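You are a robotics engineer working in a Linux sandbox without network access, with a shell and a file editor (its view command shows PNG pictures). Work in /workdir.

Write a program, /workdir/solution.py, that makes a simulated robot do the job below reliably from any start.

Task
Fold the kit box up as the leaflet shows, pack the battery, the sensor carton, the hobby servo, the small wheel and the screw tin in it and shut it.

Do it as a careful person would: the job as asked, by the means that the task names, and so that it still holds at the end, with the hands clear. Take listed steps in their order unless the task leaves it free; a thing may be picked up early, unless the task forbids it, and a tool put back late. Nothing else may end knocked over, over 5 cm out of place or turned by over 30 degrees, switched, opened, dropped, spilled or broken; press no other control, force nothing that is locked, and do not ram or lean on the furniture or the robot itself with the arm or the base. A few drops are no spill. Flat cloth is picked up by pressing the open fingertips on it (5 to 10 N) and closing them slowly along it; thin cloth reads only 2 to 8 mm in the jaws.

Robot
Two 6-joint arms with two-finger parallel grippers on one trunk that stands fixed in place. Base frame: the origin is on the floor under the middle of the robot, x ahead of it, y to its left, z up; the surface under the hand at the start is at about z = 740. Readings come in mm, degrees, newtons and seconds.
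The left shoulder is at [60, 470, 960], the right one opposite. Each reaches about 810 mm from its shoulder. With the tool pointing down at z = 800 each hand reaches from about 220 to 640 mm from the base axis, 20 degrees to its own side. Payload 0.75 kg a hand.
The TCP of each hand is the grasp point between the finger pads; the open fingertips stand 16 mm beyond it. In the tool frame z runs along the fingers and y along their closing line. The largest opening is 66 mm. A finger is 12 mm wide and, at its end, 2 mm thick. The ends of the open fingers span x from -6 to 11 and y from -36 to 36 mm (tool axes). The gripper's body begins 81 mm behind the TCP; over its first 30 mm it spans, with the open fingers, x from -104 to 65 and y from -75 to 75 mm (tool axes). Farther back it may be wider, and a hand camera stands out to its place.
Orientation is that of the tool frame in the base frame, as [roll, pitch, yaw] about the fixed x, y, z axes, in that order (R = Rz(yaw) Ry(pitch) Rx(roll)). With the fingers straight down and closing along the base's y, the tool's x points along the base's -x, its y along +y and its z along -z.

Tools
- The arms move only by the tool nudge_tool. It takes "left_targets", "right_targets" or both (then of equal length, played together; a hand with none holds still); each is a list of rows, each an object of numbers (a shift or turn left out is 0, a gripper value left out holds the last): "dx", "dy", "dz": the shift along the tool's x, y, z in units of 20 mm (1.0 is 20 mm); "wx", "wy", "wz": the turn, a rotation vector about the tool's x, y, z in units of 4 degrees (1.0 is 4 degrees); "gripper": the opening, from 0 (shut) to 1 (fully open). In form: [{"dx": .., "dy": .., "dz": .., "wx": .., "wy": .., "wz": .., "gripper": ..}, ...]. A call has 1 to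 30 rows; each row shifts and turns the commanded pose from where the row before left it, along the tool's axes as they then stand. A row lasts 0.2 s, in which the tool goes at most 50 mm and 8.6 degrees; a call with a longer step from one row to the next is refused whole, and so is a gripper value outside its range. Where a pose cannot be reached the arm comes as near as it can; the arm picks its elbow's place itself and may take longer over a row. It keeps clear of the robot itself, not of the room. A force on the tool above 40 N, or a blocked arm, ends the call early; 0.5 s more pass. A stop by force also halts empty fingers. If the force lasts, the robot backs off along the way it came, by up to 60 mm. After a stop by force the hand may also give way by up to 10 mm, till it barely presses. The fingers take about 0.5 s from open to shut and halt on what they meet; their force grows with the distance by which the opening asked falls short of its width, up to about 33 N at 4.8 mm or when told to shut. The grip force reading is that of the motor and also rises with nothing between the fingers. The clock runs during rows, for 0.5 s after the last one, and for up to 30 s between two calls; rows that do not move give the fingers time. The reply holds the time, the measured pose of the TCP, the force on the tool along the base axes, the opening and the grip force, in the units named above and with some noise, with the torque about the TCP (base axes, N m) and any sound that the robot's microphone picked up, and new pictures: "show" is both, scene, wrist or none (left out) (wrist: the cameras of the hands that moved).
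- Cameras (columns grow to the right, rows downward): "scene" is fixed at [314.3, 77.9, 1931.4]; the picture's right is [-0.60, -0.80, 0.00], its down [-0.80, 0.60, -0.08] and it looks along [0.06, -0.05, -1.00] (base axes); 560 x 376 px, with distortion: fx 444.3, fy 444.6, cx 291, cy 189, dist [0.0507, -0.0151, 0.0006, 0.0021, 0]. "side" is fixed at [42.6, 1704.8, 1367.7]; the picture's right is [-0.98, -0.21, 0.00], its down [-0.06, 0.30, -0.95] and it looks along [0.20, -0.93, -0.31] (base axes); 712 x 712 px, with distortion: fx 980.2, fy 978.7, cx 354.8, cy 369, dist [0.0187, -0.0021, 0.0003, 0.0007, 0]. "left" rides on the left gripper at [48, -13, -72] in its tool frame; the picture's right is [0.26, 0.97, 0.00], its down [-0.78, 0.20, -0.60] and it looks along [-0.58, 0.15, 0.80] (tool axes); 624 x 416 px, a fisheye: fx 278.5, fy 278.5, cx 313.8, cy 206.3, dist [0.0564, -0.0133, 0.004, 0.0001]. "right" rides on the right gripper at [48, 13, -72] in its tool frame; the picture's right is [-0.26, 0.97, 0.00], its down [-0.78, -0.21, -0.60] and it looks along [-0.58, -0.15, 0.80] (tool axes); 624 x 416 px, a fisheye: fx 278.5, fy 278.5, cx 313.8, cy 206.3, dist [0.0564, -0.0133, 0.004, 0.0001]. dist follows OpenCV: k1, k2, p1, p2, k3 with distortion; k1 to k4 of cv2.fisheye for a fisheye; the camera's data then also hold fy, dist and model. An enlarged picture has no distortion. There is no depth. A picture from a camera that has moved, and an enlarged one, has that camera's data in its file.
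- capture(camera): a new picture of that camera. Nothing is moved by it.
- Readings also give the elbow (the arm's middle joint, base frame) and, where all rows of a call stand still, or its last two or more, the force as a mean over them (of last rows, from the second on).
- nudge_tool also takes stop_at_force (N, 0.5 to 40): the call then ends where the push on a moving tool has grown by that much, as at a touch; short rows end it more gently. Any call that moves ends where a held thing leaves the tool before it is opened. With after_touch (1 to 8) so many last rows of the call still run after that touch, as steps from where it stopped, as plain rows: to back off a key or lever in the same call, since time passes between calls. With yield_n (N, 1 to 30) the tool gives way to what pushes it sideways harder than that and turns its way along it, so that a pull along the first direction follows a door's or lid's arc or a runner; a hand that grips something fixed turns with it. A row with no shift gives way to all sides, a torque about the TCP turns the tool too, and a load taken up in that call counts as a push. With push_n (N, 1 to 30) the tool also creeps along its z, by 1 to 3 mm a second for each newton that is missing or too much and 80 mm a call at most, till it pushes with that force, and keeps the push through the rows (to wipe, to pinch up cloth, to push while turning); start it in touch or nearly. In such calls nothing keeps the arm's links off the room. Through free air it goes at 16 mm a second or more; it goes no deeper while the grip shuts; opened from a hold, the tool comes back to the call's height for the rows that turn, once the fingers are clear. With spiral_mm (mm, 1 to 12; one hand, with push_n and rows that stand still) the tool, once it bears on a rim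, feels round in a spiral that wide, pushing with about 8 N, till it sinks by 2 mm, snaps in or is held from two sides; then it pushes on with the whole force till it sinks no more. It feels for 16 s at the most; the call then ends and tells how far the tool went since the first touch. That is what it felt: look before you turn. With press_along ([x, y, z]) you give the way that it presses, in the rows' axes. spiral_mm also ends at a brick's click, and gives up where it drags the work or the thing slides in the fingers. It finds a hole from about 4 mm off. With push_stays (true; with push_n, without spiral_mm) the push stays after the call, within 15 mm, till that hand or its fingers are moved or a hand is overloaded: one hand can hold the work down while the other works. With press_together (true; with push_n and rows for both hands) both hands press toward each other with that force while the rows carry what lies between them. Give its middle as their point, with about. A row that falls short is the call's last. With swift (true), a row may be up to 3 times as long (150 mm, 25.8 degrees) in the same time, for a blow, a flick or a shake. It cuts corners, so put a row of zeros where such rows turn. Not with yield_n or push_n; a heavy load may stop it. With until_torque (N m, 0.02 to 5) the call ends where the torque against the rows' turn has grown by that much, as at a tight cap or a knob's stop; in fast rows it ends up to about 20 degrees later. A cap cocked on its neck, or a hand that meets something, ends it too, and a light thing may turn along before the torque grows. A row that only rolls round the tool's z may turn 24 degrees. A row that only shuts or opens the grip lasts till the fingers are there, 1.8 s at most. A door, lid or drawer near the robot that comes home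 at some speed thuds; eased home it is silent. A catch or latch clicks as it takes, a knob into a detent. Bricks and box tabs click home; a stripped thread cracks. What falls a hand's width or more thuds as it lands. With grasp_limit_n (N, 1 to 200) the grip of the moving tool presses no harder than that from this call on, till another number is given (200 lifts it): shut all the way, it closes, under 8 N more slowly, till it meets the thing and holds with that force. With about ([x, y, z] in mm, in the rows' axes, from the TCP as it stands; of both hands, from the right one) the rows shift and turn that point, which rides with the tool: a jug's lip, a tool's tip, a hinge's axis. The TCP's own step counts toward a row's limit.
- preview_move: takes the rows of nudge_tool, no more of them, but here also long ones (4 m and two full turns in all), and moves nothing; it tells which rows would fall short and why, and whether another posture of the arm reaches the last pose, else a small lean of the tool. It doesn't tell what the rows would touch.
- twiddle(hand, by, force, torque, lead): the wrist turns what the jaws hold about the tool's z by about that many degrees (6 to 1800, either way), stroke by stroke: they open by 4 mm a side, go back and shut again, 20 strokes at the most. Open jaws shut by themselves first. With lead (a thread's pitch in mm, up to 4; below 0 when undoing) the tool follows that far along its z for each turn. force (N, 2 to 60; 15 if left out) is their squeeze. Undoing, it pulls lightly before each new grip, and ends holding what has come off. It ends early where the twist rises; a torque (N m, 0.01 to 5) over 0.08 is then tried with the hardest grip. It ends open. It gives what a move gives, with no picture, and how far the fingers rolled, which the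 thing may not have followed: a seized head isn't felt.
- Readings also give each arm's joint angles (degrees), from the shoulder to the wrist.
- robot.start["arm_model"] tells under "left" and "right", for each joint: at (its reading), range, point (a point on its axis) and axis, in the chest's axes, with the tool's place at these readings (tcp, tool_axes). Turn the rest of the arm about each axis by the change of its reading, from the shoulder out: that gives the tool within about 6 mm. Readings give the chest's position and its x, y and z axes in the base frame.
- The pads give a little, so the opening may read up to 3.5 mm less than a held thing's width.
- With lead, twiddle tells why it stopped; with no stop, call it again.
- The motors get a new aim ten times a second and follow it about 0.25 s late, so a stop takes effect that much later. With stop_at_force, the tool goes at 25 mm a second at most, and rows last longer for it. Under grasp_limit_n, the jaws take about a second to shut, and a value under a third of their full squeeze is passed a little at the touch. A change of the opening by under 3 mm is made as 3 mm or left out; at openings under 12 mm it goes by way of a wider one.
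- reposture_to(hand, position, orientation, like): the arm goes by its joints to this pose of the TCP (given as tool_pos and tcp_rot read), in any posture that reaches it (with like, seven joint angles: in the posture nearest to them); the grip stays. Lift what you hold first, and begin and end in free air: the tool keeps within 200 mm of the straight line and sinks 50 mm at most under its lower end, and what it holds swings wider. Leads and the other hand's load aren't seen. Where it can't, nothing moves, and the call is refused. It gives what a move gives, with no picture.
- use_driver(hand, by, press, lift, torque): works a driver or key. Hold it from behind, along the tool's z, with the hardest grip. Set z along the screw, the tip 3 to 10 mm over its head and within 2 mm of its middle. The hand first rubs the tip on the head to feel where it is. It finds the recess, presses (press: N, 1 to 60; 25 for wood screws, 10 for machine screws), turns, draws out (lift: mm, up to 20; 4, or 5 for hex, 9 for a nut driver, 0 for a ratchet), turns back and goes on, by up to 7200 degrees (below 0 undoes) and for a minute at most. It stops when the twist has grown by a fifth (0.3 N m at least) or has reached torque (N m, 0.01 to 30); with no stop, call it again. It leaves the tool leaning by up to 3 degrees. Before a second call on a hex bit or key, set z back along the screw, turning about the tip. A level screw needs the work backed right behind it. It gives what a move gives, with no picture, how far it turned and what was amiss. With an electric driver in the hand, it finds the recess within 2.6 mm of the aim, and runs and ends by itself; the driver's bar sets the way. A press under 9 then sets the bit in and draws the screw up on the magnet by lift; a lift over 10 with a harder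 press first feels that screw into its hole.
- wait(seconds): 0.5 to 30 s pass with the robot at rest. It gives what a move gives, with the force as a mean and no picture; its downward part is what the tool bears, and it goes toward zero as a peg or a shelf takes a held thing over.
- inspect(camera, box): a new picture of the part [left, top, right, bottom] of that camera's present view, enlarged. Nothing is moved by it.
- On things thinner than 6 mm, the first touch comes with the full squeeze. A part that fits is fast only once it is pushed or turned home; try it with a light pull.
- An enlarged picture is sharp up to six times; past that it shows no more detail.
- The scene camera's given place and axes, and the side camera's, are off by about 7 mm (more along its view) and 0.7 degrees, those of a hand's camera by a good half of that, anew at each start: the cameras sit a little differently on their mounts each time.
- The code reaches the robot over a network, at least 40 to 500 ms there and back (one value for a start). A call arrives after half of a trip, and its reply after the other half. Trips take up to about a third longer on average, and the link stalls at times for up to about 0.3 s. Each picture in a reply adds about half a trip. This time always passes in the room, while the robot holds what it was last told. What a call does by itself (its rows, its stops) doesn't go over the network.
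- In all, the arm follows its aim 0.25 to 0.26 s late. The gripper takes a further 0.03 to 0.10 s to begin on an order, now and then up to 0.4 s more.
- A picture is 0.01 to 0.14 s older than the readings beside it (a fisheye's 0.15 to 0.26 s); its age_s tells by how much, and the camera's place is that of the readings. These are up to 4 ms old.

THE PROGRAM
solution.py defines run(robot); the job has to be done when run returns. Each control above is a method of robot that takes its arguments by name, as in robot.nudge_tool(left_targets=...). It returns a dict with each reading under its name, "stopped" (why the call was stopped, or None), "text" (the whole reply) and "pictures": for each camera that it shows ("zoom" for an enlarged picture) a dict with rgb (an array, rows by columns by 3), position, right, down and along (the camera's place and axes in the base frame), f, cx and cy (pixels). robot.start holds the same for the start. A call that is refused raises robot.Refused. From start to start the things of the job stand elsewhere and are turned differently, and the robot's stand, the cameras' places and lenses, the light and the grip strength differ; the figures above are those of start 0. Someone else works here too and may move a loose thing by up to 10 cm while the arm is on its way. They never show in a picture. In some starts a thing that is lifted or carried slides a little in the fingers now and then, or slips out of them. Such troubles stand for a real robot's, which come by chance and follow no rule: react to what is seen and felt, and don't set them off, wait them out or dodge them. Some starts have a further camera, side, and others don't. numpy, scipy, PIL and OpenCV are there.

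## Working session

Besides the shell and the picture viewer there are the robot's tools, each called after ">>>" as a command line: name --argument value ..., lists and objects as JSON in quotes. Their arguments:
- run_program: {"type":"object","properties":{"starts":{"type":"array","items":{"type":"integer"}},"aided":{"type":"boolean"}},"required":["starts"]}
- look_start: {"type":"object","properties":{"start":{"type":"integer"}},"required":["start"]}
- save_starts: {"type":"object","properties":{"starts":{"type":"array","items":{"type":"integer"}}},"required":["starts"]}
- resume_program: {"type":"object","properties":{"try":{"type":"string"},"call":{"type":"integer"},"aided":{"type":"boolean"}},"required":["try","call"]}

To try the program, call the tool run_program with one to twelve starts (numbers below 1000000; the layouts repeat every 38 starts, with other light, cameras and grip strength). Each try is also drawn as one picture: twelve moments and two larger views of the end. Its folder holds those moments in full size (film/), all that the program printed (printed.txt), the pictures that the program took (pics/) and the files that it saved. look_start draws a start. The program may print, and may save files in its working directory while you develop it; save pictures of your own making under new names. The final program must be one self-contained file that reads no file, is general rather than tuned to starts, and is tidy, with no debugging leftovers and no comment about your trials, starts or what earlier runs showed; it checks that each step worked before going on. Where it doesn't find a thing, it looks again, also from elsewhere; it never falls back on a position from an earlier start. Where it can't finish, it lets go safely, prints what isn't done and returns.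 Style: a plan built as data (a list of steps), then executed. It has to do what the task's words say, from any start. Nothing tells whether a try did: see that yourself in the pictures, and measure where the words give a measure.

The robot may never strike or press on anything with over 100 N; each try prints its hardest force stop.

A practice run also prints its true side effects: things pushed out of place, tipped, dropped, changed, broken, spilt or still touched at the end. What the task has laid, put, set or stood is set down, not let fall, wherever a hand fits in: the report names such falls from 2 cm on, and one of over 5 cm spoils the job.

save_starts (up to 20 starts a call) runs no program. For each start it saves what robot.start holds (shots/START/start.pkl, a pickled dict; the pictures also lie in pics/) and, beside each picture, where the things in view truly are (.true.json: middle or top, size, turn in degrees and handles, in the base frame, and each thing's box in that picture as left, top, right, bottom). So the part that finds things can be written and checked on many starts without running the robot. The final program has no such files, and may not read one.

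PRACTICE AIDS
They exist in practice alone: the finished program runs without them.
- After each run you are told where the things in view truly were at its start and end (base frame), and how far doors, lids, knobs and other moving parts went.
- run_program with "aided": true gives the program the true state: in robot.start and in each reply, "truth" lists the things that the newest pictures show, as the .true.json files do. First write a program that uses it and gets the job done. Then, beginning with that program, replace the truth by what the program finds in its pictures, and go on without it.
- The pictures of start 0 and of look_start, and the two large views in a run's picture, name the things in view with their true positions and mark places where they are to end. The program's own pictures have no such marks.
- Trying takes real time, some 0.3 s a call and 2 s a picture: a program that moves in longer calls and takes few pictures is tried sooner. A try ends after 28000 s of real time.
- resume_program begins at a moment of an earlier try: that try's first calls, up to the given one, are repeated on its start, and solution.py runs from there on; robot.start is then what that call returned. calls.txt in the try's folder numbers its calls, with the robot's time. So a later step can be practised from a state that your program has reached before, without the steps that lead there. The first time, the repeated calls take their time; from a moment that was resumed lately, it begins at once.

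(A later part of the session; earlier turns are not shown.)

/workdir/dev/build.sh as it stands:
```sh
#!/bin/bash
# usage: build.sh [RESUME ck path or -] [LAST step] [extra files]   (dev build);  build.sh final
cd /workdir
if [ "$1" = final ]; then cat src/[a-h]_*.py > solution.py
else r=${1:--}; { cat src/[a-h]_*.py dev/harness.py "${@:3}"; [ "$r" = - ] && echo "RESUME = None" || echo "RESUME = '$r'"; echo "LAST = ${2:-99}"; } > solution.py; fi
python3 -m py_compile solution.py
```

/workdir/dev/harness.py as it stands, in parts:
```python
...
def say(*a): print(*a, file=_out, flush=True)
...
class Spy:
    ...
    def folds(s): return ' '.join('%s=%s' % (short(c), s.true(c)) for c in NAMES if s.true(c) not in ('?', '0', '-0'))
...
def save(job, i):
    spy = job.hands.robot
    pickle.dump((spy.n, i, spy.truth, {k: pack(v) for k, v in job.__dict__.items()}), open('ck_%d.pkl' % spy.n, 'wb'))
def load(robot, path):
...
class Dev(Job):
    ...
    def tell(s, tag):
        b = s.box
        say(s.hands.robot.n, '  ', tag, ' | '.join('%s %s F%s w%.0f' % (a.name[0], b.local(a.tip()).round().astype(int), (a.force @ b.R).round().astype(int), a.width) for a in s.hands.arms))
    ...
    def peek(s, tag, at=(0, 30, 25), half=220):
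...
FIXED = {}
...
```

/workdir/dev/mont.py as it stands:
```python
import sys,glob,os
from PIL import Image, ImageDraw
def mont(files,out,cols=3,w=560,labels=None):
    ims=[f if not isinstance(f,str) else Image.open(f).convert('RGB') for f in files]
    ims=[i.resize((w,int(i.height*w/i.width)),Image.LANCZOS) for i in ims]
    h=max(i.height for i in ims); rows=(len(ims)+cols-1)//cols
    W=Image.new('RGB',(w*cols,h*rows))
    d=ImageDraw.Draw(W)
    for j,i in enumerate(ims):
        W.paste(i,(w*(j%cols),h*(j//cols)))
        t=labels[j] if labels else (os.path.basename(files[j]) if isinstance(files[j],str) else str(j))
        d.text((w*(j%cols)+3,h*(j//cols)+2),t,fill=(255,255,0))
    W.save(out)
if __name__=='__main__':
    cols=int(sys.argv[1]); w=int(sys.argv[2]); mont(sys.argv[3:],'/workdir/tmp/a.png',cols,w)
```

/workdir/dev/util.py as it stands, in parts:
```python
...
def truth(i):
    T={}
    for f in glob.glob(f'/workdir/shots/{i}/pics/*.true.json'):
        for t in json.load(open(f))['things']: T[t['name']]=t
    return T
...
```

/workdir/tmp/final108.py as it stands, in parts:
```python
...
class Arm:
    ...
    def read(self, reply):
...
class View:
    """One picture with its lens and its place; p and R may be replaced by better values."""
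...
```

```bash
cd /workdir; cat dev/harness.py; cat dev/vv.py | head -40; cat dev/ed.py; for s in 240 246; do python3 - <<EOF
import json
print(open('runs/108_start$s/calls.txt').read().count('\n'))
EOF
done; ls runs/108_start240/pics | grep png | tr '\n' ' '
```

```text
# ================================================================ dev harness (not in the final program)
import json, pickle, time, os, traceback
from PIL import Image
np.set_printoptions(precision=1, suppress=True, linewidth=200)
_out = open('out.txt', 'w')
def say(*a): print(*a, file=_out, flush=True)
NAMES = {'front': 'front wall', 'top': 'wall top', 'inner': 'inner wall', 'back': 'back wall', 'lid': 'lid', 'flap': 'lid flap'}
for _s, _w in ((1, 'right'), (-1, 'left')):
    NAMES.update({('side', _s): _w + ' side', ('front ear', _s): _w + ' front ear', ('back ear', _s): _w + ' back ear', ('wing', _s): _w + ' lid wing'})
def short(name): return name if isinstance(name, str) else ('R' if name[1] > 0 else 'L') + ''.join(w[0] for w in name[0].split())
class Spy:
    def __init__(s, robot, n=0):
        s._r = robot; s.start = robot.start; s.Refused = robot.Refused; s.n = n; s.truth = {}; s.fresh = set(); s.log = open('log.jsonl', 'w'); s.note(robot.start); s.last = robot.start; s.tag = ''; s.peak = 0
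    def note(s, r):
        if r.get('truth'):
            s.fresh = {t['name'] for t in r['truth']}
            s.truth.update({t['name']: t for t in r['truth']})
    def __getattr__(s, name):
        def f(**k):
            s.n += 1
            try: r = getattr(s._r, name)(**k)
            except s.Refused as e:
                say(s.n, 'REFUSED', name, e); raise
            s.note(r)
            if 'clock' in r: s.last = r
            d = {a: b for a, b in r.items() if a not in ('pictures', 'text')}
            d['n'] = s.n; d['call'] = name; d['tag'] = s.tag; d['pics'] = list(r.get('pictures') or [])
            if not d['pics']: d.pop('truth', None)
            s.log.write(json.dumps(d, default=str) + '\n'); s.log.flush()
            odd = {a: b for a, b in d.items() if not a.startswith(('left_', 'right_', 'chest', 'clock', 'truth', 'n', 'call', 'tag', 'pics', 'stop')) and 'joints allow' not in a and b and name not in ('inspect', 'capture')}
            if r.get('stopped'): say(s.n, 'STOP', name, r['stopped'][:150])
            if odd: say(s.n, '!!', str(odd)[:200])
            return r
        return f
    def true(s, c):
        n = 'kit box ' + NAMES[c]; return '%.0f' % s.truth[n]['now'] if n in s.fresh else '?'
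    def folds(s): return ' '.join('%s=%s' % (short(c), s.true(c)) for c in NAMES if s.true(c) not in ('?', '0', '-0'))
def pack(o):
    t = type(o).__name__
    if t == 'Arm': return ('@arm', o.name)
    if t == 'Hands': return ('@hands', {a.name: dict(a.__dict__) for a in o.arms}, o.clicks)
    if t == 'Item': return ('@item', o.name, o.at, o.score)
    if t in ('Box', 'View'): return ('@' + t, {k: pack(v) for k, v in o.__dict__.items() if k not in ('rgb', 'red', 'blueness', 'hidden', 'void', 'bare', 'board')})
    if isinstance(o, dict): return {pack(k): pack(v) for k, v in o.items()}
    if isinstance(o, (list, tuple)): return type(o)(pack(v) for v in o)
    return o
def save(job, i):
    spy = job.hands.robot
    pickle.dump((spy.n, i, spy.truth, {k: pack(v) for k, v in job.__dict__.items()}), open('ck_%d.pkl' % spy.n, 'wb'))
def load(robot, path):
    n, i, truth, d = pickle.load(open('/workdir/runs/' + path, 'rb'))
    spy = Spy(robot, n); spy.truth = {**truth, **spy.truth}
    hands = Hands.__new__(Hands); hands.robot = spy; hands.reply = robot.start; hands.clicks = d['hands'][2]
    for name, a in d['hands'][1].items():
        arm = Arm.__new__(Arm); arm.__dict__.update(a); setattr(hands, name, arm)
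    hands.arms = hands.left, hands.right
    def un(o):
        if isinstance(o, tuple) and o and isinstance(o[0], str) and o[0].startswith('@'):
            if o[0] == '@arm': return getattr(hands, o[1])
            if o[0] == '@hands': return hands
            if o[0] == '@item':
                x, = [it for it in make_items() if it.name == o[1]]; x.at, x.score = o[2:]; return x
            c = globals()[o[0][1:]]; x = c.__new__(c); x.__dict__.update({k: un(v) for k, v in o[1].items()}); return x
        if isinstance(o, dict): return {un(k): un(v) for k, v in o.items()}
        if isinstance(o, (list, tuple)): return type(o)(un(v) for v in o)
        return o
    job = Dev.__new__(Dev); job.__dict__.update({k: un(v) for k, v in d.items()})
    return job, i
def overlay(view, box, name):
    im = cv2.resize((255 * (view.rgb / 255) ** .7).astype('u1'), None, fx=1.5, fy=1.5, interpolation=cv2.INTER_LINEAR)
    rims = visible_rims(view, box)
    if rims:
        good, e = colour_edges(view, *rims[2:5], 2.5)
        for a, b, g in zip(rims[2], e, good): cv2.circle(im, tuple(int(c) for c in np.round((a * 1.5 + .25) * 4)), 6, (0, 255, 0) if g and np.linalg.norm(a - b) < 2 else (255, 0, 0), -1, cv2.LINE_AA, 2)
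    Image.fromarray(im).save(name, quality=85)
_track = track; _locate = locate; _shares = []; _got = []
def track(*a, **k):
    _shares.append(0); return _track(*a, **k)
def locate(b, views, *a):
    r = _locate(b, views, *a); _got[:] = r
    for v in views: v.place()
    return r
_seen = []
class Dev(Job):
    blind = False
    def view(s, arm, way=None, height=110):
        v = super().view(arm, way, height); spy = s.hands.robot; _seen.append((spy.n, v, set(spy.fresh)))
        pickle.dump((pack(s.box), [(pack(v), cv2.imencode('.png', v.rgb.astype('u1'))[1])], None, spy.truth, spy.fresh), open('v%03d.pkl' % spy.n, 'wb'))
        return v
    def look(s, arm, *ways, creases=(), folds=None, height=110):
        spy = s.hands.robot; _shares.clear(); _seen.clear(); _got.clear()
        try: super().look(arm, *ways, creases=creases, folds=folds, height=height)
        finally:
            if _got:
                t = spy.truth.get('kit box'); b, share, score = _got; spy.fresh = set().union(*[f for _, _, f in _seen])
                say(','.join(str(n) for n, *_ in _seen), ' look', arm.name[0], b.at, 'err', np.r_[b.at[:2] - t['centre'][:2], wrap(b.at[2] - t['yaw'])] if t else '', 'share %.2f/%d' % (share, len(_shares)), 's%.0f' % score if folds else '', ' '.join('%s=%.0f(%s)' % (short(c), b.fold[c], spy.true(c)) for c in creases), '|', spy.folds() if len(creases) else '')
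                for n, v, _ in _seen: overlay(v, b, 'o%03d.jpg' % n)
    def tell(s, tag):
        b = s.box
        say(s.hands.robot.n, '  ', tag, ' | '.join('%s %s F%s w%.0f' % (a.name[0], b.local(a.tip()).round().astype(int), (a.force @ b.R).round().astype(int), a.width) for a in s.hands.arms))
    def move(s, arm, ways, height=None, **k):
        try: super().move(arm, ways, height, **k)
        finally:
            if arm.push.any() or k.get('grasp_limit_n'): s.tell('miss %s' % ((arm.tip() - arm.goal[0]) @ s.box.R))
            if PEEK and height is None: s.peek('m', *PEEK)
    def gauge_gap(s):
        r = super().gauge_gap(); spy = s.hands.robot; overlay(_seen[-1][1], s.box, 'o%03d.jpg' % spy.n)
        say(spy.n, '  GAP %.0f lid=%.0f(%s)' % (r[0], lid_angle(*r, s.box.fold['flap']), spy.true('lid'))); return r
    def items_now(s, items):
        T = s.hands.robot.truth
        for it in items:
            say(s.hands.robot.n, ' item', it.name, it.at, '%.2f' % it.score, 'true', T[it.name]['centre'] if it.name in T else None, T[it.name]['yaw'] if it.name in T else None)
    def search(s, items, scene): super().search(items, scene); s.items_now(items)
    def overview(s):
        v = super().overview(); Image.fromarray(np.hstack([w.rgb for w in v]).astype('u1')).save('s%03d.jpg' % s.hands.robot.n); return v
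    def find_again(s):
        super().find_again(); say(s.hands.robot.n, '  found again', s.box.at)
    def topple(s, item, ov):
        say(s.hands.robot.n, '  TOPPLE', item.name, item.laid, [item.on_edge().find(v, item.at[:2] - 250, item.at[:2] + 250) for v in ov]); super().topple(item, ov); say(s.hands.robot.n, '  TOPPLED', item.at)
    def rake(s, item, arm):
        a = item.at.copy(); super().rake(item, arm); say(s.hands.robot.n, '  RAKE', item.name, a, item.at)
    def sighted(s, item, view):
        r = super().sighted(item, view); sc = [look.find(view, item.at[:2] - 40, item.at[:2] + 40)[1] for look in {item, *item.on_card}]
        T = s.hands.robot.truth; say(s.hands.robot.n, ' sight', item.name, r, item.at, ' '.join('%.2f' % x for x in sorted(sc)), 'in' * s.in_box(item), T[item.name]['centre'] if item.name in T else ''); return r
    def let_go(s):
        s.peek('trouble'); super().let_go()
    def peek(s, tag, at=(0, 30, 25), half=220):
        spy = s.hands.robot
        if not spy.truth: return
        cam = 'side' if 'side' in FIXED else 'scene'
        v = FIXED[cam]; P = s.box.point(at); u = v.project(P); k = half * v.f[0] / np.linalg.norm(P - v.p); W, H = v.size
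        box = [int(max(0, u[0] - k)), int(max(0, u[1] - k * H / W)), int(min(W, u[0] + k)), int(min(H, u[1] + k * H / W))]
        if box[2] - box[0] < 20 or box[3] - box[1] < 20: return
        im = spy.inspect(camera=cam, box=box)['pictures']['zoom']['rgb']
        Image.fromarray((255 * (im / 255.) ** .7).astype('u1')).save('p%03d_%s.jpg' % (spy.n, tag), quality=90)
        say(spy.n, '  peek', tag, spy.folds())
FIXED = {}
PEEK = None
def run(robot):
    global RESUME
    def off(path):
        d = pickle.load(open('/workdir/runs/' + path, 'rb'))[3]['hands'][1]
        return sum(np.linalg.norm(d[a]['reading'][0] - robot.start[a + '_tool_pos']) for a in d)
    if RESUME and robot.start['clock'] > 1:
        RESUME = min(RESUME.split(','), key=off)
        job, first = load(robot, RESUME); FIXED.update(pickle.load(open('/workdir/runs/' + RESUME.split('/')[0] + '/fixed.pkl', 'rb')))
        for c, d in FIXED.items(): FIXED[c] = View.__new__(View); FIXED[c].__dict__.update(d[1])
    else:
        job, first = Dev(Spy(robot)), 0; FIXED.update({c: View(p) for c, p in robot.start['pictures'].items() if c in ('scene', 'side')})
    pickle.dump(pack(FIXED), open('fixed.pkl', 'wb'))
    spy = job.hands.robot
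    try:
        for i, (label, step, *args) in list(enumerate(PLAN))[first:LAST]:
            save(job, i); spy.tag = label; say(spy.n, '== %d %s t=%.0f' % (i, label, spy.last['clock']))
            def logged(job, *args):
                try: getattr(job, step.__name__)(*args)
                except Exception as e:
                    if not isinstance(e, Failed): say('CRASH', traceback.format_exc())
                    say(spy.n, 'TROUBLE', e, [f.name for f in traceback.extract_tb(e.__traceback__)][1:]); job.tell('at'); raise
            if not attempt(job, label, logged, *args):
                say(spy.n, 'GAVE UP', label); return
        save(job, i + 1); job.let_go(); say(spy.n, 'DONE t=%.0f' % spy.last['clock'])
    except Exception:
        say('CRASH', traceback.format_exc())
import sys; sys.path.insert(0,'/workdir/dev')
import pickle,cv2,numpy as np
from PIL import Image
from mont import mont
run=sys.argv[1]
def im(n): 
    d=pickle.load(open(f'/workdir/runs/{run}/v{n:03d}.pkl','rb')); return Image.fromarray((255*(cv2.imdecode(d[1][0][1],1)/255)**.7).astype('u1'))
ns=list(map(int,sys.argv[2:]))
mont([im(n) for n in ns],'/workdir/tmp/a.png',3,480,[str(n) for n in ns])
def sub(f,a,b,n=1):
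    s=open(f).read(); assert s.count(a)>=1,(f,a); open(f,'w').write(s.replace(a,b) if n==0 else s.replace(a,b,n))
def cut(f,a,b,new):
    s=open(f).read(); i=s.index(a); j=s.index(b,i) if b else len(s); open(f,'w').write(s[:i]+new+s[j:])
A,B,C,D,E,F,G,H=['/workdir/src/'+n+'.py' for n in 'a_geom b_arm c_cam d_box e_track f_items g_paths h_job'.split()]
375
192
000_left.png 000_right.png 000_scene.png 000_side.png 003_scene.png 007_left.png 007_right.png 008_left.png 008_right.png 010_left.png 010_right.png 011_left.png 011_right.png 013_left.png 013_right.png 014_left.png 014_right.png 016_left.png 016_right.png 018_left.png 020_left.png 028_left.png 029_left.png 041_right.png 048_right.png 054_right.png 057_left.png 058_left.png 066_left.png 067_left.png 078_left.png 079_left.png 082_right.png 088_right.png 091_left.png 092_left.png 099_left.png 101_left.png 106_left.png 107_left.png 114_left.png 115_left.png 117_left.png 123_left.png 125_right.png 131_right.png 134_left.png 141_left.png 142_left.png 147_left.png 148_left.png 149_left.png 155_left.png 156_left.png 161_left.png 162_left.png 163_left.png 164_left.png 186_scene.png 187_left.png 188_left.png 189_left.png 209_scene.png 210_left.png 211_left.png 212_left.png 220_left.png 221_right.png 228_right.png 229_right.png 233_right.png 234_right.png 239_right.png 240_right.png 244_right.png 245_right.png 246_right.png 252_right.png 253_right.png 257_right.png 258_right.png 265_right.png 266_right.png 267_right.png 271_right.png 272_right.png 273_right.png 278_right.png 279_right.png 280_right.png 286_right.png 287_right.png 288_right.png 289_right.png 294_right.png 295_right.png 296_right.png 301_right.png 302_right.png 308_right.png 309_right.png 310_right.png 314_right.png 316_left.png 317_right.png 318_left.png 320_left.png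 324_right.png 330_right.png 331_left.png 332_right.png 333_left.png 334_left.png 338_right.png 345_right.png 346_left.png 347_right.png 348_left.png 349_left.png 353_right.png 359_right.png 360_left.png 361_left.png 362_right.png 363_right.png 368_left.png 374_left.png 375_right.png 376_left.png 377_right.png 378_right.png 382_left.png 388_left.png 389_left.png 390_right.png 391_right.png 392_right.png 393_right.png 395_left.png 396_left.png 403_right.png 404_right.png 411_right.png 412_right.png 413_right.png 418_left.png 419_left.png 427_left.png 428_left.png 429_right.png 430_right.png 
```

```bash
cd /workdir; cat > dev/x30.py <<'EOF'

_lock = Dev.lock_front
def lock_front(s):
    global PEEK
    PEEK = ((0, -80, 30), 130)
    try: _lock(s)
    finally: PEEK = None
Dev.lock_front = lock_front
TRIES = 2
EOF
dev/build.sh - 9 dev/x30.py
```

```text
(no output)
```

>>> run_program --starts '[246,240]' --aided true

```text
start 246: the program ran to its end; ended at 377 s after 110 calls; force stops 0; side effects: none; picture: runs/109_start246/film.png
truly, at the start (base frame, mm): kit box middle [379.0, 17.0, 741.0], turned 164.0 degrees; battery middle [686.0, 201.0, 749.0], turned 162.0 degrees; kit box inside top [378.0, 16.0, 743.0], turned 164.0 degrees; sensor carton middle [447.0, 329.0, 750.0], turned 76.0 degrees; hobby servo middle [354.0, 357.0, 750.0], turned -56.0 degrees; small wheel middle [413.0, -456.0, 750.0], turned -141.0 degrees; screw tin middle [250.0, -398.0, 750.0], turned 13.0 degrees; kit box lid middle [314.0, -215.0, 741.0], turned to 0.0 degrees (shut 90.0, open 0.0); kit box left lid wing middle [417.0, -247.0, 741.0], turned to 0.0 degrees (shut 90.0, open 0.0); kit box back wall middle [346.0, -101.0, 741.0], turned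 to -0.0 degrees (shut 90.0, open 0.0); kit box left back ear middle [459.0, -132.0, 741.0], turned to 0.0 degrees (shut 90.0, open 0.0); kit box inner wall middle [428.0, 193.0, 741.0], turned to -0.0 degrees (shut 90.0, open 0.0); kit box wall top middle [420.0, 165.0, 741.0], turned to -0.0 degrees (shut 90.0, open 0.0); kit box right front ear middle [298.0, 167.0, 741.0], turned to -0.0 degrees (shut 90.0, open 0.0); kit box front wall middle [412.0, 136.0, 741.0], turned to -0.0 degrees (shut 90.0, open 0.0); kit box right lid wing middle [209.0, -189.0, 741.0], turned to 0.0 degrees (shut 90.0, open 0.0)
truly, at the end (base frame, mm): kit box middle [403.0, 46.0, 741.0], turned 180.0 degrees; battery middle [686.0, 201.0, 749.0], turned 162.0 degrees; kit box inside top [403.0, 45.0, 743.0], turned 180.0 degrees; sensor carton middle [447.0, 329.0, 750.0], turned 76.0 degrees; hobby servo middle [354.0, 357.0, 750.0], turned -56.0 degrees; small wheel middle [413.0, -456.0, 750.0], turned -141.0 degrees; screw tin middle [250.0, -398.0, 750.0], turned 13.0 degrees; kit box wall top middle [403.0, 140.0, 795.0], turned to 80.1 degrees (shut 90.0, open 0.0); kit box front wall middle [403.0, 143.0, 768.0], turned to 89.6 degrees (shut 90.0, open 0.0); kit box inner wall middle [403.0, 136.0, 770.0], turned to 99.0 degrees (shut 90.0, open 0.0); kit box right front ear middle [341.0, 140.0, 767.0], turned to 89.6 degrees (shut 90.0, open 0.0); kit box left front ear middle [465.0, 139.0, 768.0], turned to 89.6 degrees (shut 90.0, open 0.0); kit box back wall middle [402.0, -77.0, 742.0], turned to 0.2 degrees (shut 90.0, open 0.0); kit box left back ear middle [513.0, -70.0, 768.0], turned to -39.7 degrees (shut 90.0, open 0.0); kit box right back ear middle [293.0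, -69.0, 768.0], turned to -40.7 degrees (shut 90.0, open 0.0); kit box left side middle [494.0, 46.0, 768.0], turned to 90.3 degrees (shut 90.0, open 0.0)
truly, parts that move: kit box lid turns from 90 (shut) to 0 (open) degrees: 0 at the start, -0.2 to 0 on the way, -0.2 at the end; kit box left lid wing turns from 90 (shut) to 0 (open) degrees: 0 at the start, 0 to 0.1 on the way, 0.1 at the end; kit box back wall turns from 90 (shut) to 0 (open) degrees: -0 at the start, -0.1 to 0.2 on the way, 0.2 at the end; kit box left back ear turns from 90 (shut) to 0 (open) degrees: 0 at the start, -74.1 to 0.1 on the way, -39.7 at the end; kit box inner wall turns from 90 (shut) to 0 (open) degrees: -0 at the start, -0 to 100 on the way, 99 at the end; kit box wall top turns from 90 (shut) to 0 (open) degrees: -0 at the start, -0.1 to 95.9 on the way, 80.1 at the end; kit box right front ear turns from 90 (shut) to 0 (open) degrees: -0 at the start, -73.9 to 153.5 on the way, 89.6 at the end; kit box front wall turns from 90 (shut) to 0 (open) degrees: -0 at the start, -0.1 to 90.5 on the way, 89.6 at the end

start 240: the program ran to its end; ended at 493 s after 137 calls; force stops 0; side effects: none; picture: runs/109_start240/film.png
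truly, at the start (base frame, mm): kit box middle [378.0, 51.0, 741.0], turned 166.0 degrees; battery middle [474.0, 415.0, 749.0], turned -39.0 degrees; kit box inside top [378.0, 50.0, 743.0], turned 166.0 degrees; sensor carton middle [383.0, 354.0, 750.0], turned -129.0 degrees; hobby servo middle [237.0, 262.0, 750.0], turned -115.0 degrees; small wheel middle [294.0, -408.0, 750.0], turned -84.0 degrees; screw tin middle [537.0, -495.0, 750.0], turned -31.0 degrees; kit box back wall middle [349.0, -68.0, 741.0], turned to -0.0 degrees (shut 90.0, open 0.0); kit box lid middle [320.0, -183.0, 741.0], turned to 0.0 degrees (shut 90.0, open 0.0); kit box right back ear middle [234.0, -39.0, 741.0], turned to 0.0 degrees (shut 90.0, open 0.0); kit box left back ear middle [463.0, -96.0, 741.0], turned to 0.0 degrees (shut 90.0, open 0.0); kit box right lid wing middle [214.0, -160.0, 741.0], turned to 0.0 degrees (shut 90.0, open 0.0); kit box left lid wing middle [424.0, -212.0, 741.0], turned to 0.0 degrees (shut 90.0, open 0.0); kit box right front ear middle [294.0, 199.0, 741.0], turned to -0.0 degrees (shut 90.0, open 0.0); kit box right side middle [264.0, 80.0, 741.0], turned to 0.0 degrees (shut 90.0, open 0.0); kit box lid flap middle [292.0, -293.0, 741.0], turned to 0.0 degrees (shut 90.0, open 0.0)
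truly, at the end (base frame, mm): kit box middle [366.0, 50.0, 741.0], turned -180.0 degrees; battery middle [474.0, 415.0, 749.0], turned -39.0 degrees; kit box inside top [366.0, 49.0, 743.0], turned -180.0 degrees; sensor carton middle [383.0, 354.0, 750.0], turned -129.0 degrees; hobby servo middle [326.0, 418.0, 750.0], turned -114.0 degrees; small wheel middle [294.0, -408.0, 750.0], turned -84.0 degrees; screw tin middle [537.0, -495.0, 750.0], turned -31.0 degrees; kit box wall top middle [365.0, 144.0, 795.0], turned to 80.1 degrees (shut 90.0, open 0.0); kit box front wall middle [365.0, 147.0, 768.0], turned to 89.6 degrees (shut 90.0, open 0.0); kit box inner wall middle [365.0, 140.0, 770.0], turned to 99.0 degrees (shut 90.0, open 0.0); kit box right front ear middle [304.0, 144.0, 767.0], turned to 89.6 degrees (shut 90.0, open 0.0); kit box left front ear middle [427.0, 144.0, 767.0], turned to 89.6 degrees (shut 90.0, open 0.0); kit box back wall middle [366.0, -73.0, 742.0], turned to 0.2 degrees (shut 90.0, open 0.0); kit box right back ear middle [257.0, -66.0, 768.0], turned to -38.4 degrees (shut 90.0, open 0.0); kit box left back ear middle [476.0, -65.0, 768.0], turned to -40.5 degrees (shut 90.0, open 0.0); kit box right side middle [275.0, 50.0, 768.0], turned to 91.4 degrees (shut 90.0, open 0.0)
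truly, parts that move: kit box back wall turns from 90 (shut) to 0 (open) degrees: -0 at the start, -0.1 to 0.3 on the way, 0.2 at the end; kit box lid turns from 90 (shut) to 0 (open) degrees: 0 at the start, -0.3 to 0.1 on the way, -0.3 at the end; kit box right back ear turns from 90 (shut) to 0 (open) degrees: 0 at the start, -70.9 to 0.1 on the way, -38.4 at the end; kit box left back ear turns from 90 (shut) to 0 (open) degrees: 0 at the start, -74.8 to 0.1 on the way, -40.5 at the end; kit box right lid wing turns from 90 (shut) to 0 (open) degrees: 0 at the start, 0 to 0.1 on the way, 0.1 at the end; kit box left lid wing turns from 90 (shut) to 0 (open) degrees: 0 at the start, 0 to 0.1 on the way, 0.1 at the end; kit box right front ear turns from 90 (shut) to 0 (open) degrees: -0 at the start, -70.9 to 149.7 on the way, 89.6 at the end; kit box right side turns from 90 (shut) to 0 (open) degrees: 0 at the start, 0 to 158.6 on the way, 91.4 at the end
```

```bash
cd /workdir; cp tmp/final108.py solution.py; for s in 246 240; do echo == $s; sed -n '/== 6 /,$p' runs/109_start$s/out.txt | cut -c1-200; done
```

```text
== 246
79 == 6 set the sides upright t=264
80  look l [400.2  49.4 179.5] err [-2.8  4.4  0.5] share 0.77/1  Rs=84(83) Ls=87(87) Rfe=92(89) Lfe=87(86) | Rs=83 Rfe=89 Rbe=-41 Ls=87 Lfe=86 Lbe=-40
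81    miss [ 0.5  1.9 -3.2] l [   1 -152  129] F[-2  2  0] w66 | r [ 0 52  1] F[ 3  5 21] w0
84  look l [398.8  50.  179.9] err [-4.2  5.  -0.1] share 0.77/1  Rs=94(92) Ls=92(92) Rfe=92(89) Lfe=87(86) | Rs=92 Rfe=89 Rbe=-41 Ls=92 Lfe=86 Lbe=-40
84 == 7 fold up the front wall t=281
85,86  look l [399.9  51.  180. ] err [-3.1  5.  -0. ] share 0.85/2 s128 front=0(0) inner=0(0) | Rs=92 Rfe=89 Rbe=-41 Ls=92 Lfe=86 Lbe=-40
87    miss [-0.9  3.9 -3.1] l [  70 -104  130] F[ 1 -2  0] w66 | r [-1 73  1] F[ 2  3 24] w0
88    miss [ 2.7 -0.3 -1. ] l [   3 -181    1] F[ 0 -2 26] w66 | r [-1 73  1] F[ 0  1 20] w0
90    miss [ 0.1 -0.4 -1.1] l [   0 -181   44] F[-3  2 -1] w65 | r [-1 73  1] F[ 0  1 29] w0
91,92  look l [400.1  50.5 179.9] err [-2.9  4.5 -0.1] share 0.84/2 s125 front=1(-0) inner=10(14) | top=1 inner=14 Rs=92 Rfe=89 Rbe=-41 Ls=92 Lbe=-40
96,97  look l [400.1  50.2 179.6] err [-2.9  4.2 -0.4] share 0.79/2 s70 front=45(45) inner=14(16) | front=45 top=1 inner=16 Rs=92 Rfe=89 Rbe=-41 Ls=90 Lbe=-40
97 == 8 fold down the inner wall t=335
98,99  look l [400.6  50.1 179.6] err [-2.4  4.1 -0.4] share 0.76/2 s70 front=45(45) inner=15(16) | front=45 top=1 inner=16 Rs=92 Rfe=89 Rbe=-41 Ls=90 Lbe=-40
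102    miss [1.4 7.5 7.2] l [-44 -86  23] F[ 4 -3  7] w20 | r [-1 72  2] F[ 2  1 23] w0
103 !! {'heard': 'click, click'}
104   peek m front=90 top=80 inner=100 Rfe=90 Rbe=-41 Ls=90 Lfe=90 Lbe=-40
106   peek m front=90 top=80 inner=99 Rs=91 Rbe=-41 Ls=90 Lfe=90 Lbe=-40
107  look l [400.   49.5 180. ] err [-3.   3.5 -0. ] share 0.73/1   | 
108   peek trouble front=90 top=80 inner=99 Rs=91 Rfe=90 Rbe=-41 Ls=90 Lbe=-40
110 DONE t=376
== 240
106 == 6 set the sides upright t=372
107  look l [368.8  50.5 179.7] err [ 2.8  2.5 -0.3] share 0.75/1  Rs=84(83) Ls=87(86) Rfe=89(87) Lfe=89(88) | Rs=83 Rfe=87 Rbe=-38 Ls=86 Lfe=88 Lbe=-41
108    miss [ 2.3  2.9 -3.2] l [   4 -151  131] F[-2  1  0] w66 | r [ 2 53  1] F[ 4  7 22] w0
111  look l [368.5  52.4 180.3] err [3.5 2.4 0.3] share 0.69/1  Rs=92(92) Ls=92(92) Rfe=88(87) Lfe=89(87) | Rs=92 Rfe=87 Rbe=-38 Ls=92 Lfe=87 Lbe=-41
111 == 7 fold up the front wall t=391
112,113  look l [368.   52.5 180.4] err [3.  2.5 0.4] share 0.88/2 s126 front=2(0) inner=-3(0) | Rs=92 Rfe=87 Rbe=-38 Ls=92 Lfe=87 Lbe=-41
114    miss [ 2.8  3.9 -3. ] l [  70 -106  132] F[ 2 -2  0] w66 | r [ 3 73  1] F[ 4  5 30] w0
115    miss [ 3.8 -2.6 -0.4] l [   4 -183    1] F[ 0 -1 22] w66 | r [ 3 73  1] F[ 2  4 25] w0
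117    miss [-0.1 -1.  -0.2] l [   0 -181   45] F[-3  2 -2] w65 | r [ 3 73  2] F[ 1  1 28] w0
118,119  look l [368.1  52.5 180.2] err [2.1 2.5 0.2] share 0.88/2 s126 front=1(0) inner=8(14) | top=-1 inner=14 Rs=92 Rfe=87 Rbe=-38 Ls=92 Lbe=-41
123,124  look l [368.   52.  180.1] err [2.  2.  0.1] share 0.83/2 s76 front=45(45) inner=14(16) | front=45 top=1 inner=16 Rs=91 Rfe=88 Rbe=-38 Ls=92 Lbe=-41
124 == 8 fold down the inner wall t=448
125,126  look l [368.1  52.  180.1] err [2.1 2.  0.1] share 0.82/2 s72 front=45(45) inner=15(16) | front=45 top=1 inner=16 Rs=91 Rfe=88 Rbe=-38 Ls=92 Lbe=-41
129    miss [1.1 5.2 7.4] l [-44 -88  23] F[ 5 -4  9] w20 | r [ 2 73  2] F[-1  0 26] w0
130 !! {'heard': 'click, click'}
131   peek m front=90 top=80 inner=100 Rfe=90 Rbe=-38 Ls=91 Lfe=90 Lbe=-40
133   peek m front=90 top=80 inner=99 Rs=91 Rbe=-38 Ls=91 Lfe=90 Lbe=-40
134  look l [367.6  51.1 180.5] err [1.6 1.1 0.5] share 0.64/9   | 
135   peek trouble front=90 top=80 inner=99 Rs=91 Rfe=90 Rbe=-38 Ls=91 Lbe=-40
137 DONE t=493
```

```bash
cd /workdir; cat > dev/x31.py <<'EOF'

def run(robot):
    job, first = load(robot, '109_start246/ck_97.pkl')
    FIXED.update(pickle.load(open('/workdir/runs/109_start246/fixed.pkl', 'rb')))
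    for c, d in FIXED.items(): FIXED[c] = View.__new__(View); FIXED[c].__dict__.update(d[1])
    spy = job.hands.robot
    for a in job.hands.arms: a.read(robot.start)
    say({k: v for k, v in robot.start.items() if k not in ('pictures', 'text', 'arm_model', 'truth')})
    job.tell('now')
    for cam in ('left', 'right'):
        r = spy.capture(camera=cam); say(cam, spy.folds())
        Image.fromarray((255 * (r['pictures'][cam]['rgb'] / 255.) ** .7).astype('u1')).save(cam + '.jpg')
    job.peek('a', (0, -90, 30), 130)
    for n, t in spy.truth.items():
        if 'kit box' in n: say(n, t.get('centre'), t.get('now'), t.get('yaw'))
EOF
dev/build.sh - 9 dev/x31.py; ls runs/109_start246/ck*
```

```text
runs/109_start246/ck_0.pkl
runs/109_start246/ck_107.pkl
runs/109_start246/ck_12.pkl
runs/109_start246/ck_39.pkl
runs/109_start246/ck_68.pkl
runs/109_start246/ck_74.pkl
runs/109_start246/ck_79.pkl
runs/109_start246/ck_84.pkl
runs/109_start246/ck_97.pkl
```

>>> resume_program --try "108_start246" --call 87 --aided true

```text
start 246: the program ran to its end; ended at 302 s after 3 calls; force stops 0; side effects: kit box is still touched; kit box front is still touched; kit box inner is still touched; picture: runs/110_start246/film.png
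truly, at the start (base frame, mm): kit box middle [379.0, 17.0, 741.0], turned 164.0 degrees; battery middle [686.0, 201.0, 749.0], turned 162.0 degrees; kit box inside top [378.0, 16.0, 743.0], turned 164.0 degrees; sensor carton middle [447.0, 329.0, 750.0], turned 76.0 degrees; hobby servo middle [354.0, 357.0, 750.0], turned -56.0 degrees; small wheel middle [413.0, -456.0, 750.0], turned -141.0 degrees; screw tin middle [250.0, -398.0, 750.0], turned 13.0 degrees; kit box lid middle [314.0, -215.0, 741.0], turned to 0.0 degrees (shut 90.0, open 0.0); kit box left lid wing middle [417.0, -247.0, 741.0], turned to 0.0 degrees (shut 90.0, open 0.0); kit box back wall middle [346.0, -101.0, 741.0], turned to -0.0 degrees (shut 90.0, open 0.0); kit box left back ear middle [459.0, -132.0, 741.0], turned to 0.0 degrees (shut 90.0, open 0.0); kit box inner wall middle [428.0, 193.0, 741.0], turned to -0.0 degrees (shut 90.0, open 0.0); kit box wall top middle [420.0, 165.0, 741.0], turned to -0.0 degrees (shut 90.0, open 0.0); kit box right front ear middle [298.0, 167.0, 741.0], turned to -0.0 degrees (shut 90.0, open 0.0); kit box front wall middle [412.0, 136.0, 741.0], turned to -0.0 degrees (shut 90.0, open 0.0); kit box right lid wing middle [209.0, -189.0, 741.0], turned to 0.0 degrees (shut 90.0, open 0.0)
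truly, at the end (base frame, mm): kit box middle [393.0, 49.0, 741.0], turned 178.0 degrees; battery middle [686.0, 201.0, 749.0], turned 162.0 degrees; kit box inside top [393.0, 48.0, 743.0], turned 178.0 degrees; sensor carton middle [447.0, 329.0, 750.0], turned 76.0 degrees; hobby servo middle [354.0, 357.0, 750.0], turned -56.0 degrees; small wheel middle [413.0, -456.0, 750.0], turned -141.0 degrees; screw tin middle [250.0, -398.0, 750.0], turned 13.0 degrees; kit box left front ear middle [459.0, 140.0, 768.0], turned to 90.0 degrees (shut 90.0, open 0.0); kit box back wall middle [388.0, -74.0, 741.0], turned to 0.1 degrees (shut 90.0, open 0.0); kit box inner wall middle [397.0, 140.0, 772.0], turned to 121.8 degrees (shut 90.0, open 0.0); kit box front wall middle [397.0, 146.0, 768.0], turned to 90.6 degrees (shut 90.0, open 0.0); kit box wall top middle [397.0, 142.0, 796.0], turned to 57.5 degrees (shut 90.0, open 0.0); kit box left side middle [485.0, 46.0, 768.0], turned to 89.6 degrees (shut 90.0, open 0.0); kit box right front ear middle [336.0, 145.0, 767.0], turned to 90.0 degrees (shut 90.0, open 0.0); kit box right back ear middle [279.0, -62.0, 768.0], turned to -39.3 degrees (shut 90.0, open 0.0); kit box left back ear middle [500.0, -70.0, 768.0], turned to -41.7 degrees (shut 90.0, open 0.0)
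truly, parts that move: kit box lid turns from 90 (shut) to 0 (open) degrees: 0 at the start, -0.2 to 0 on the way, -0.2 at the end; kit box left lid wing turns from 90 (shut) to 0 (open) degrees: 0 at the start, 0 to 0.1 on the way, 0.1 at the end; kit box back wall turns from 90 (shut) to 0 (open) degrees: -0 at the start, -0 to 0.2 on the way, 0.1 at the end; kit box left back ear turns from 90 (shut) to 0 (open) degrees: 0 at the start, -75.7 to 0.1 on the way, -41.7 at the end; kit box inner wall turns from 90 (shut) to 0 (open) degrees: -0 at the start, -0 to 128.3 on the way, 121.8 at the end; kit box wall top turns from 90 (shut) to 0 (open) degrees: -0 at the start, -0.1 to 57.5 on the way, 57.5 at the end; kit box right front ear turns from 90 (shut) to 0 (open) degrees: -0 at the start, -71.8 to 152.2 on the way, 90 at the end; kit box front wall turns from 90 (shut) to 0 (open) degrees: -0 at the start, -0.1 to 90.6 on the way, 90.6 at the end
```

```bash
cd /workdir; cp tmp/final108.py solution.py; cat runs/110_start246/out.txt | cut -c1-900; python3 dev/mont.py 3 624 runs/110_start246/{left,right}.jpg runs/110_start246/p*.jpg
```

```text
{'stopped': None, 'clock': 301.9, 'left_tool_pos': [443.4, 138.3, 777.6], 'left_tcp_rot': [179.2, -1.2, -178.5], 'left_force': [-4.5, 3.0, 9.0], 'left_mean force': [-5.31, 4.08, 10.0], 'left_ft_torque': [-0.2, 0.0, -0.01], 'left_gripper_width': 8.4, 'left_gripper_force': 28.7, 'left_joint angles': [40.8, 44.9, 0.0, 75.7, 0.3, 60.8, 42.0], 'left_elbow': [251.8, 304.0, 1130.0], 'right_tool_pos': [390.2, -32.1, 757.5], 'right_tcp_rot': [-179.2, -21.3, 83.9], 'right_force': [2.8, 4.2, 14.9], 'right_mean force': [3.06, 4.12, 14.49], 'right_ft_torque': [0.17, -0.1, -0.07], 'right_gripper_width': 0.0, 'right_gripper_force': 22.4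, 'right_joint angles': [48.3, 45.1, 0.0, 83.3, 22.0, 36.6, 128.1], 'right_elbow': [228.7, -280.0, 1130.0], "left joints allow a turn about the tool's z of": [210.0, -130.0], "right joints allow a turn about the tool's z of": [40.0, -300.0], 'chest position': [-0.0, 0.1,
97    now l [-38 -93  21] F[ 5 -4 10] w8 | r [16 70  2] F[-3 -4 14] w0
left front=91 top=57 inner=122 Rfe=90 Rbe=-39 Ls=90 Lfe=90 Lbe=-42
right front=91 top=57 inner=122 Rfe=90 Rbe=-39 Ls=90 Lfe=90 Lbe=-42
100   peek a front=91 top=57 inner=122 Rfe=90 Rbe=-39 Ls=90 Lfe=90 Lbe=-42
kit box [393.0, 49.0, 741.0] None 178.0
kit box inside None None 178.0
kit box lid [402.0, -195.0, 742.0] -0.2 None
kit box left lid wing [508.0, -201.0, 742.0] 0.1 None
kit box back wall [388.0, -74.0, 741.0] 0.1 None
kit box left back ear [500.0, -70.0, 768.0] -41.7 None
kit box inner wall [397.0, 140.0, 772.0] 121.9 None
kit box wall top [397.0, 142.0, 796.0] 57.4 None
kit box right front ear [336.0, 145.0, 767.0] 90.0 None
kit box front wall [397.0, 146.0, 768.0] 90.6 None
kit box right lid wing [292.0, -199.0, 742.0] 0.1 None
kit box lid flap [399.0, -310.0, 742.0] 0.1 None
kit box right back ear [279.0, -62.0, 768.0] -39.3 None
kit box left side [485.0, 46.0, 768.0] 89.6 None
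kit box right side [312.0, 46.0, 768.0] 91.9 None
kit box left front ear [459.0, 140.0, 768.0] 90.0 None
```

View /workdir/tmp/a.png

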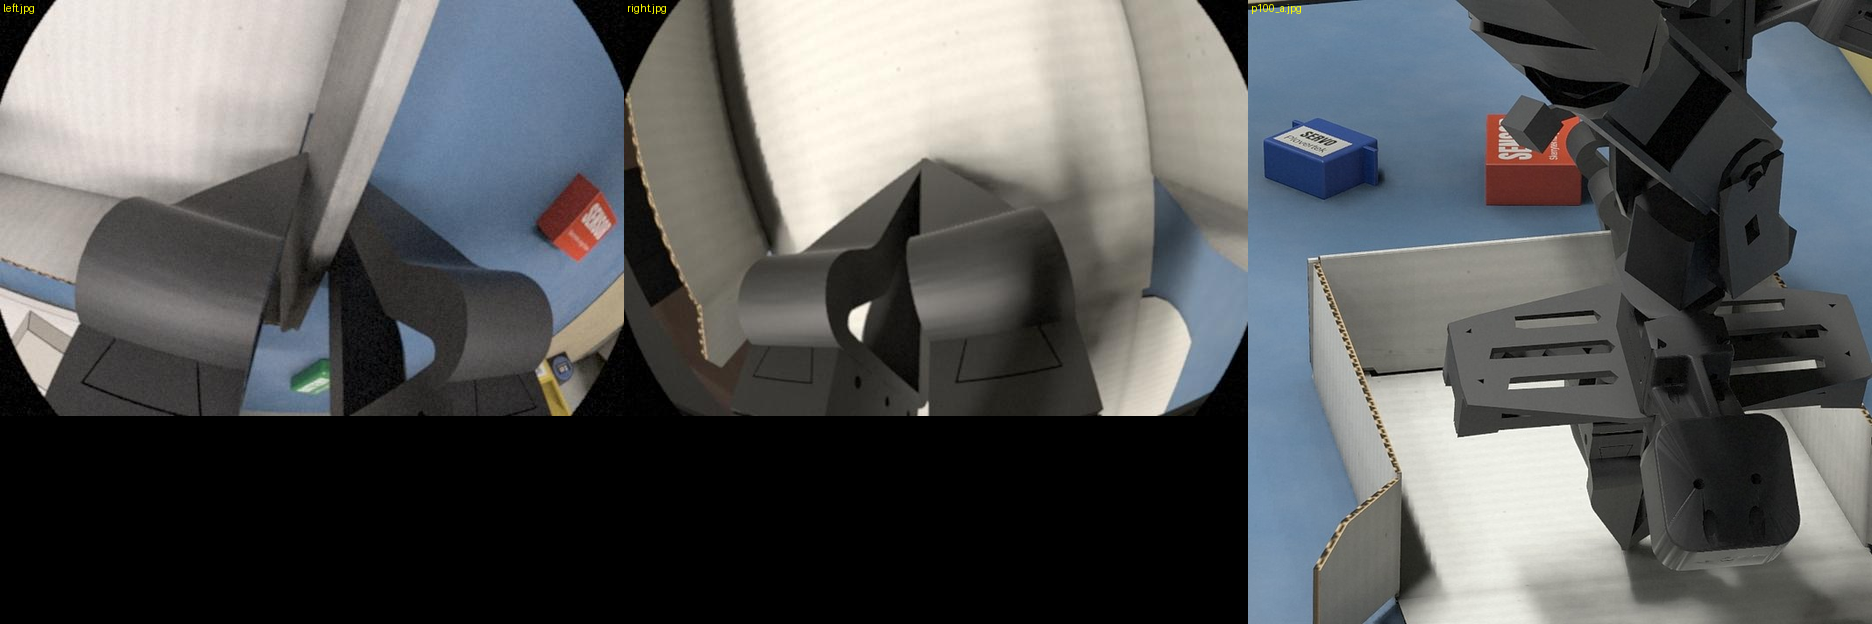

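```bash
cd /workdir; dev/build.sh - 9 dev/x31.py; grep -h -A12 "fold down the inner" runs/0[789]*/out.txt runs/1*/out.txt 2>/dev/null | grep -c "heard"; for f in runs/0[789]*/out.txt runs/10*/out.txt; do awk -v f=$f '/== 8 fold down/{p=1} /== 9 /{p=0} p&&/miss/{n++; l=l" | "$0} END{if(n>1)print f, n}' $f; done | head -40
```

```text
66
runs/073_start1/out.txt 2
runs/073_start25/out.txt 6
runs/076_start14/out.txt 7
runs/076_start40/out.txt 3
runs/076_start43/out.txt 3
runs/076_start45/out.txt 3
runs/076_start8/out.txt 3
runs/080_start22/out.txt 3
runs/080_start23/out.txt 3
runs/080_start24/out.txt 3
runs/080_start26/out.txt 3
runs/083_start35/out.txt 3
runs/083_start76/out.txt 3
runs/083_start79/out.txt 3
runs/083_start92/out.txt 3
runs/106_start226/out.txt 3
runs/106_start231/out.txt 3
```

>>> resume_program --try "108_start246" --call 89 --aided true

```text
start 246: the program ran to its end; ended at 310 s after 3 calls; force stops 0; side effects: kit box front is still touched; kit box roll is still touched; kit box inner is still touched; picture: runs/111_start246/film.png
truly, at the start (base frame, mm): kit box middle [379.0, 17.0, 741.0], turned 164.0 degrees; battery middle [686.0, 201.0, 749.0], turned 162.0 degrees; kit box inside top [378.0, 16.0, 743.0], turned 164.0 degrees; sensor carton middle [447.0, 329.0, 750.0], turned 76.0 degrees; hobby servo middle [354.0, 357.0, 750.0], turned -56.0 degrees; small wheel middle [413.0, -456.0, 750.0], turned -141.0 degrees; screw tin middle [250.0, -398.0, 750.0], turned 13.0 degrees; kit box lid middle [314.0, -215.0, 741.0], turned to 0.0 degrees (shut 90.0, open 0.0); kit box left lid wing middle [417.0, -247.0, 741.0], turned to 0.0 degrees (shut 90.0, open 0.0); kit box back wall middle [346.0, -101.0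, 741.0], turned to -0.0 degrees (shut 90.0, open 0.0); kit box left back ear middle [459.0, -132.0, 741.0], turned to 0.0 degrees (shut 90.0, open 0.0); kit box inner wall middle [428.0, 193.0, 741.0], turned to -0.0 degrees (shut 90.0, open 0.0); kit box wall top middle [420.0, 165.0, 741.0], turned to -0.0 degrees (shut 90.0, open 0.0); kit box right front ear middle [298.0, 167.0, 741.0], turned to -0.0 degrees (shut 90.0, open 0.0); kit box front wall middle [412.0, 136.0, 741.0], turned to -0.0 degrees (shut 90.0, open 0.0); kit box right lid wing middle [209.0, -189.0, 741.0], turned to 0.0 degrees (shut 90.0, open 0.0)
truly, at the end (base frame, mm): kit box middle [392.0, 52.0, 742.0], turned 178.0 degrees; battery middle [686.0, 201.0, 749.0], turned 162.0 degrees; kit box inside top [392.0, 50.0, 743.0], turned 178.0 degrees; sensor carton middle [447.0, 329.0, 750.0], turned 76.0 degrees; hobby servo middle [354.0, 357.0, 750.0], turned -56.0 degrees; small wheel middle [413.0, -456.0, 750.0], turned -141.0 degrees; screw tin middle [250.0, -398.0, 750.0], turned 13.0 degrees; kit box left front ear middle [457.0, 143.0, 768.0], turned to 90.0 degrees (shut 90.0, open 0.0); kit box right front ear middle [333.0, 146.0, 767.0], turned to 90.0 degrees (shut 90.0, open 0.0); kit box inner wall middle [395.0, 142.0, 772.0], turned to 118.2 degrees (shut 90.0, open 0.0); kit box front wall middle [395.0, 148.0, 768.0], turned to 90.4 degrees (shut 90.0, open 0.0); kit box wall top middle [395.0, 145.0, 796.0], turned to 61.3 degrees (shut 90.0, open 0.0); kit box right side middle [302.0, 54.0, 768.0], turned to 91.7 degrees (shut 90.0, open 0.0); kit box left side middle [484.0, 49.0, 768.0], turned to 89.7 degrees (shut 90.0, open 0.0); kit box right back ear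 middle [280.0, -61.0, 769.0], turned to -39.3 degrees (shut 90.0, open 0.0); kit box left back ear middle [501.0, -66.0, 768.0], turned to -41.7 degrees (shut 90.0, open 0.0)
truly, parts that move: kit box lid turns from 90 (shut) to 0 (open) degrees: 0 at the start, -0.1 to 0 on the way, -0.1 at the end; kit box left lid wing turns from 90 (shut) to 0 (open) degrees: 0 at the start, 0 to 0 on the way, 0 at the end; kit box back wall turns from 90 (shut) to 0 (open) degrees: -0 at the start, -0.1 to 0.1 on the way, -0.1 at the end; kit box left back ear turns from 90 (shut) to 0 (open) degrees: 0 at the start, -41.7 to 0 on the way, -41.7 at the end; kit box inner wall turns from 90 (shut) to 0 (open) degrees: -0 at the start, -0 to 122.4 on the way, 118.2 at the end; kit box wall top turns from 90 (shut) to 0 (open) degrees: -0 at the start, -0 to 61.3 on the way, 61.3 at the end; kit box right front ear turns from 90 (shut) to 0 (open) degrees: -0 at the start, -0 to 90 on the way, 90 at the end; kit box front wall turns from 90 (shut) to 0 (open) degrees: -0 at the start, -0 to 90.6 on the way, 90.4 at the end
```

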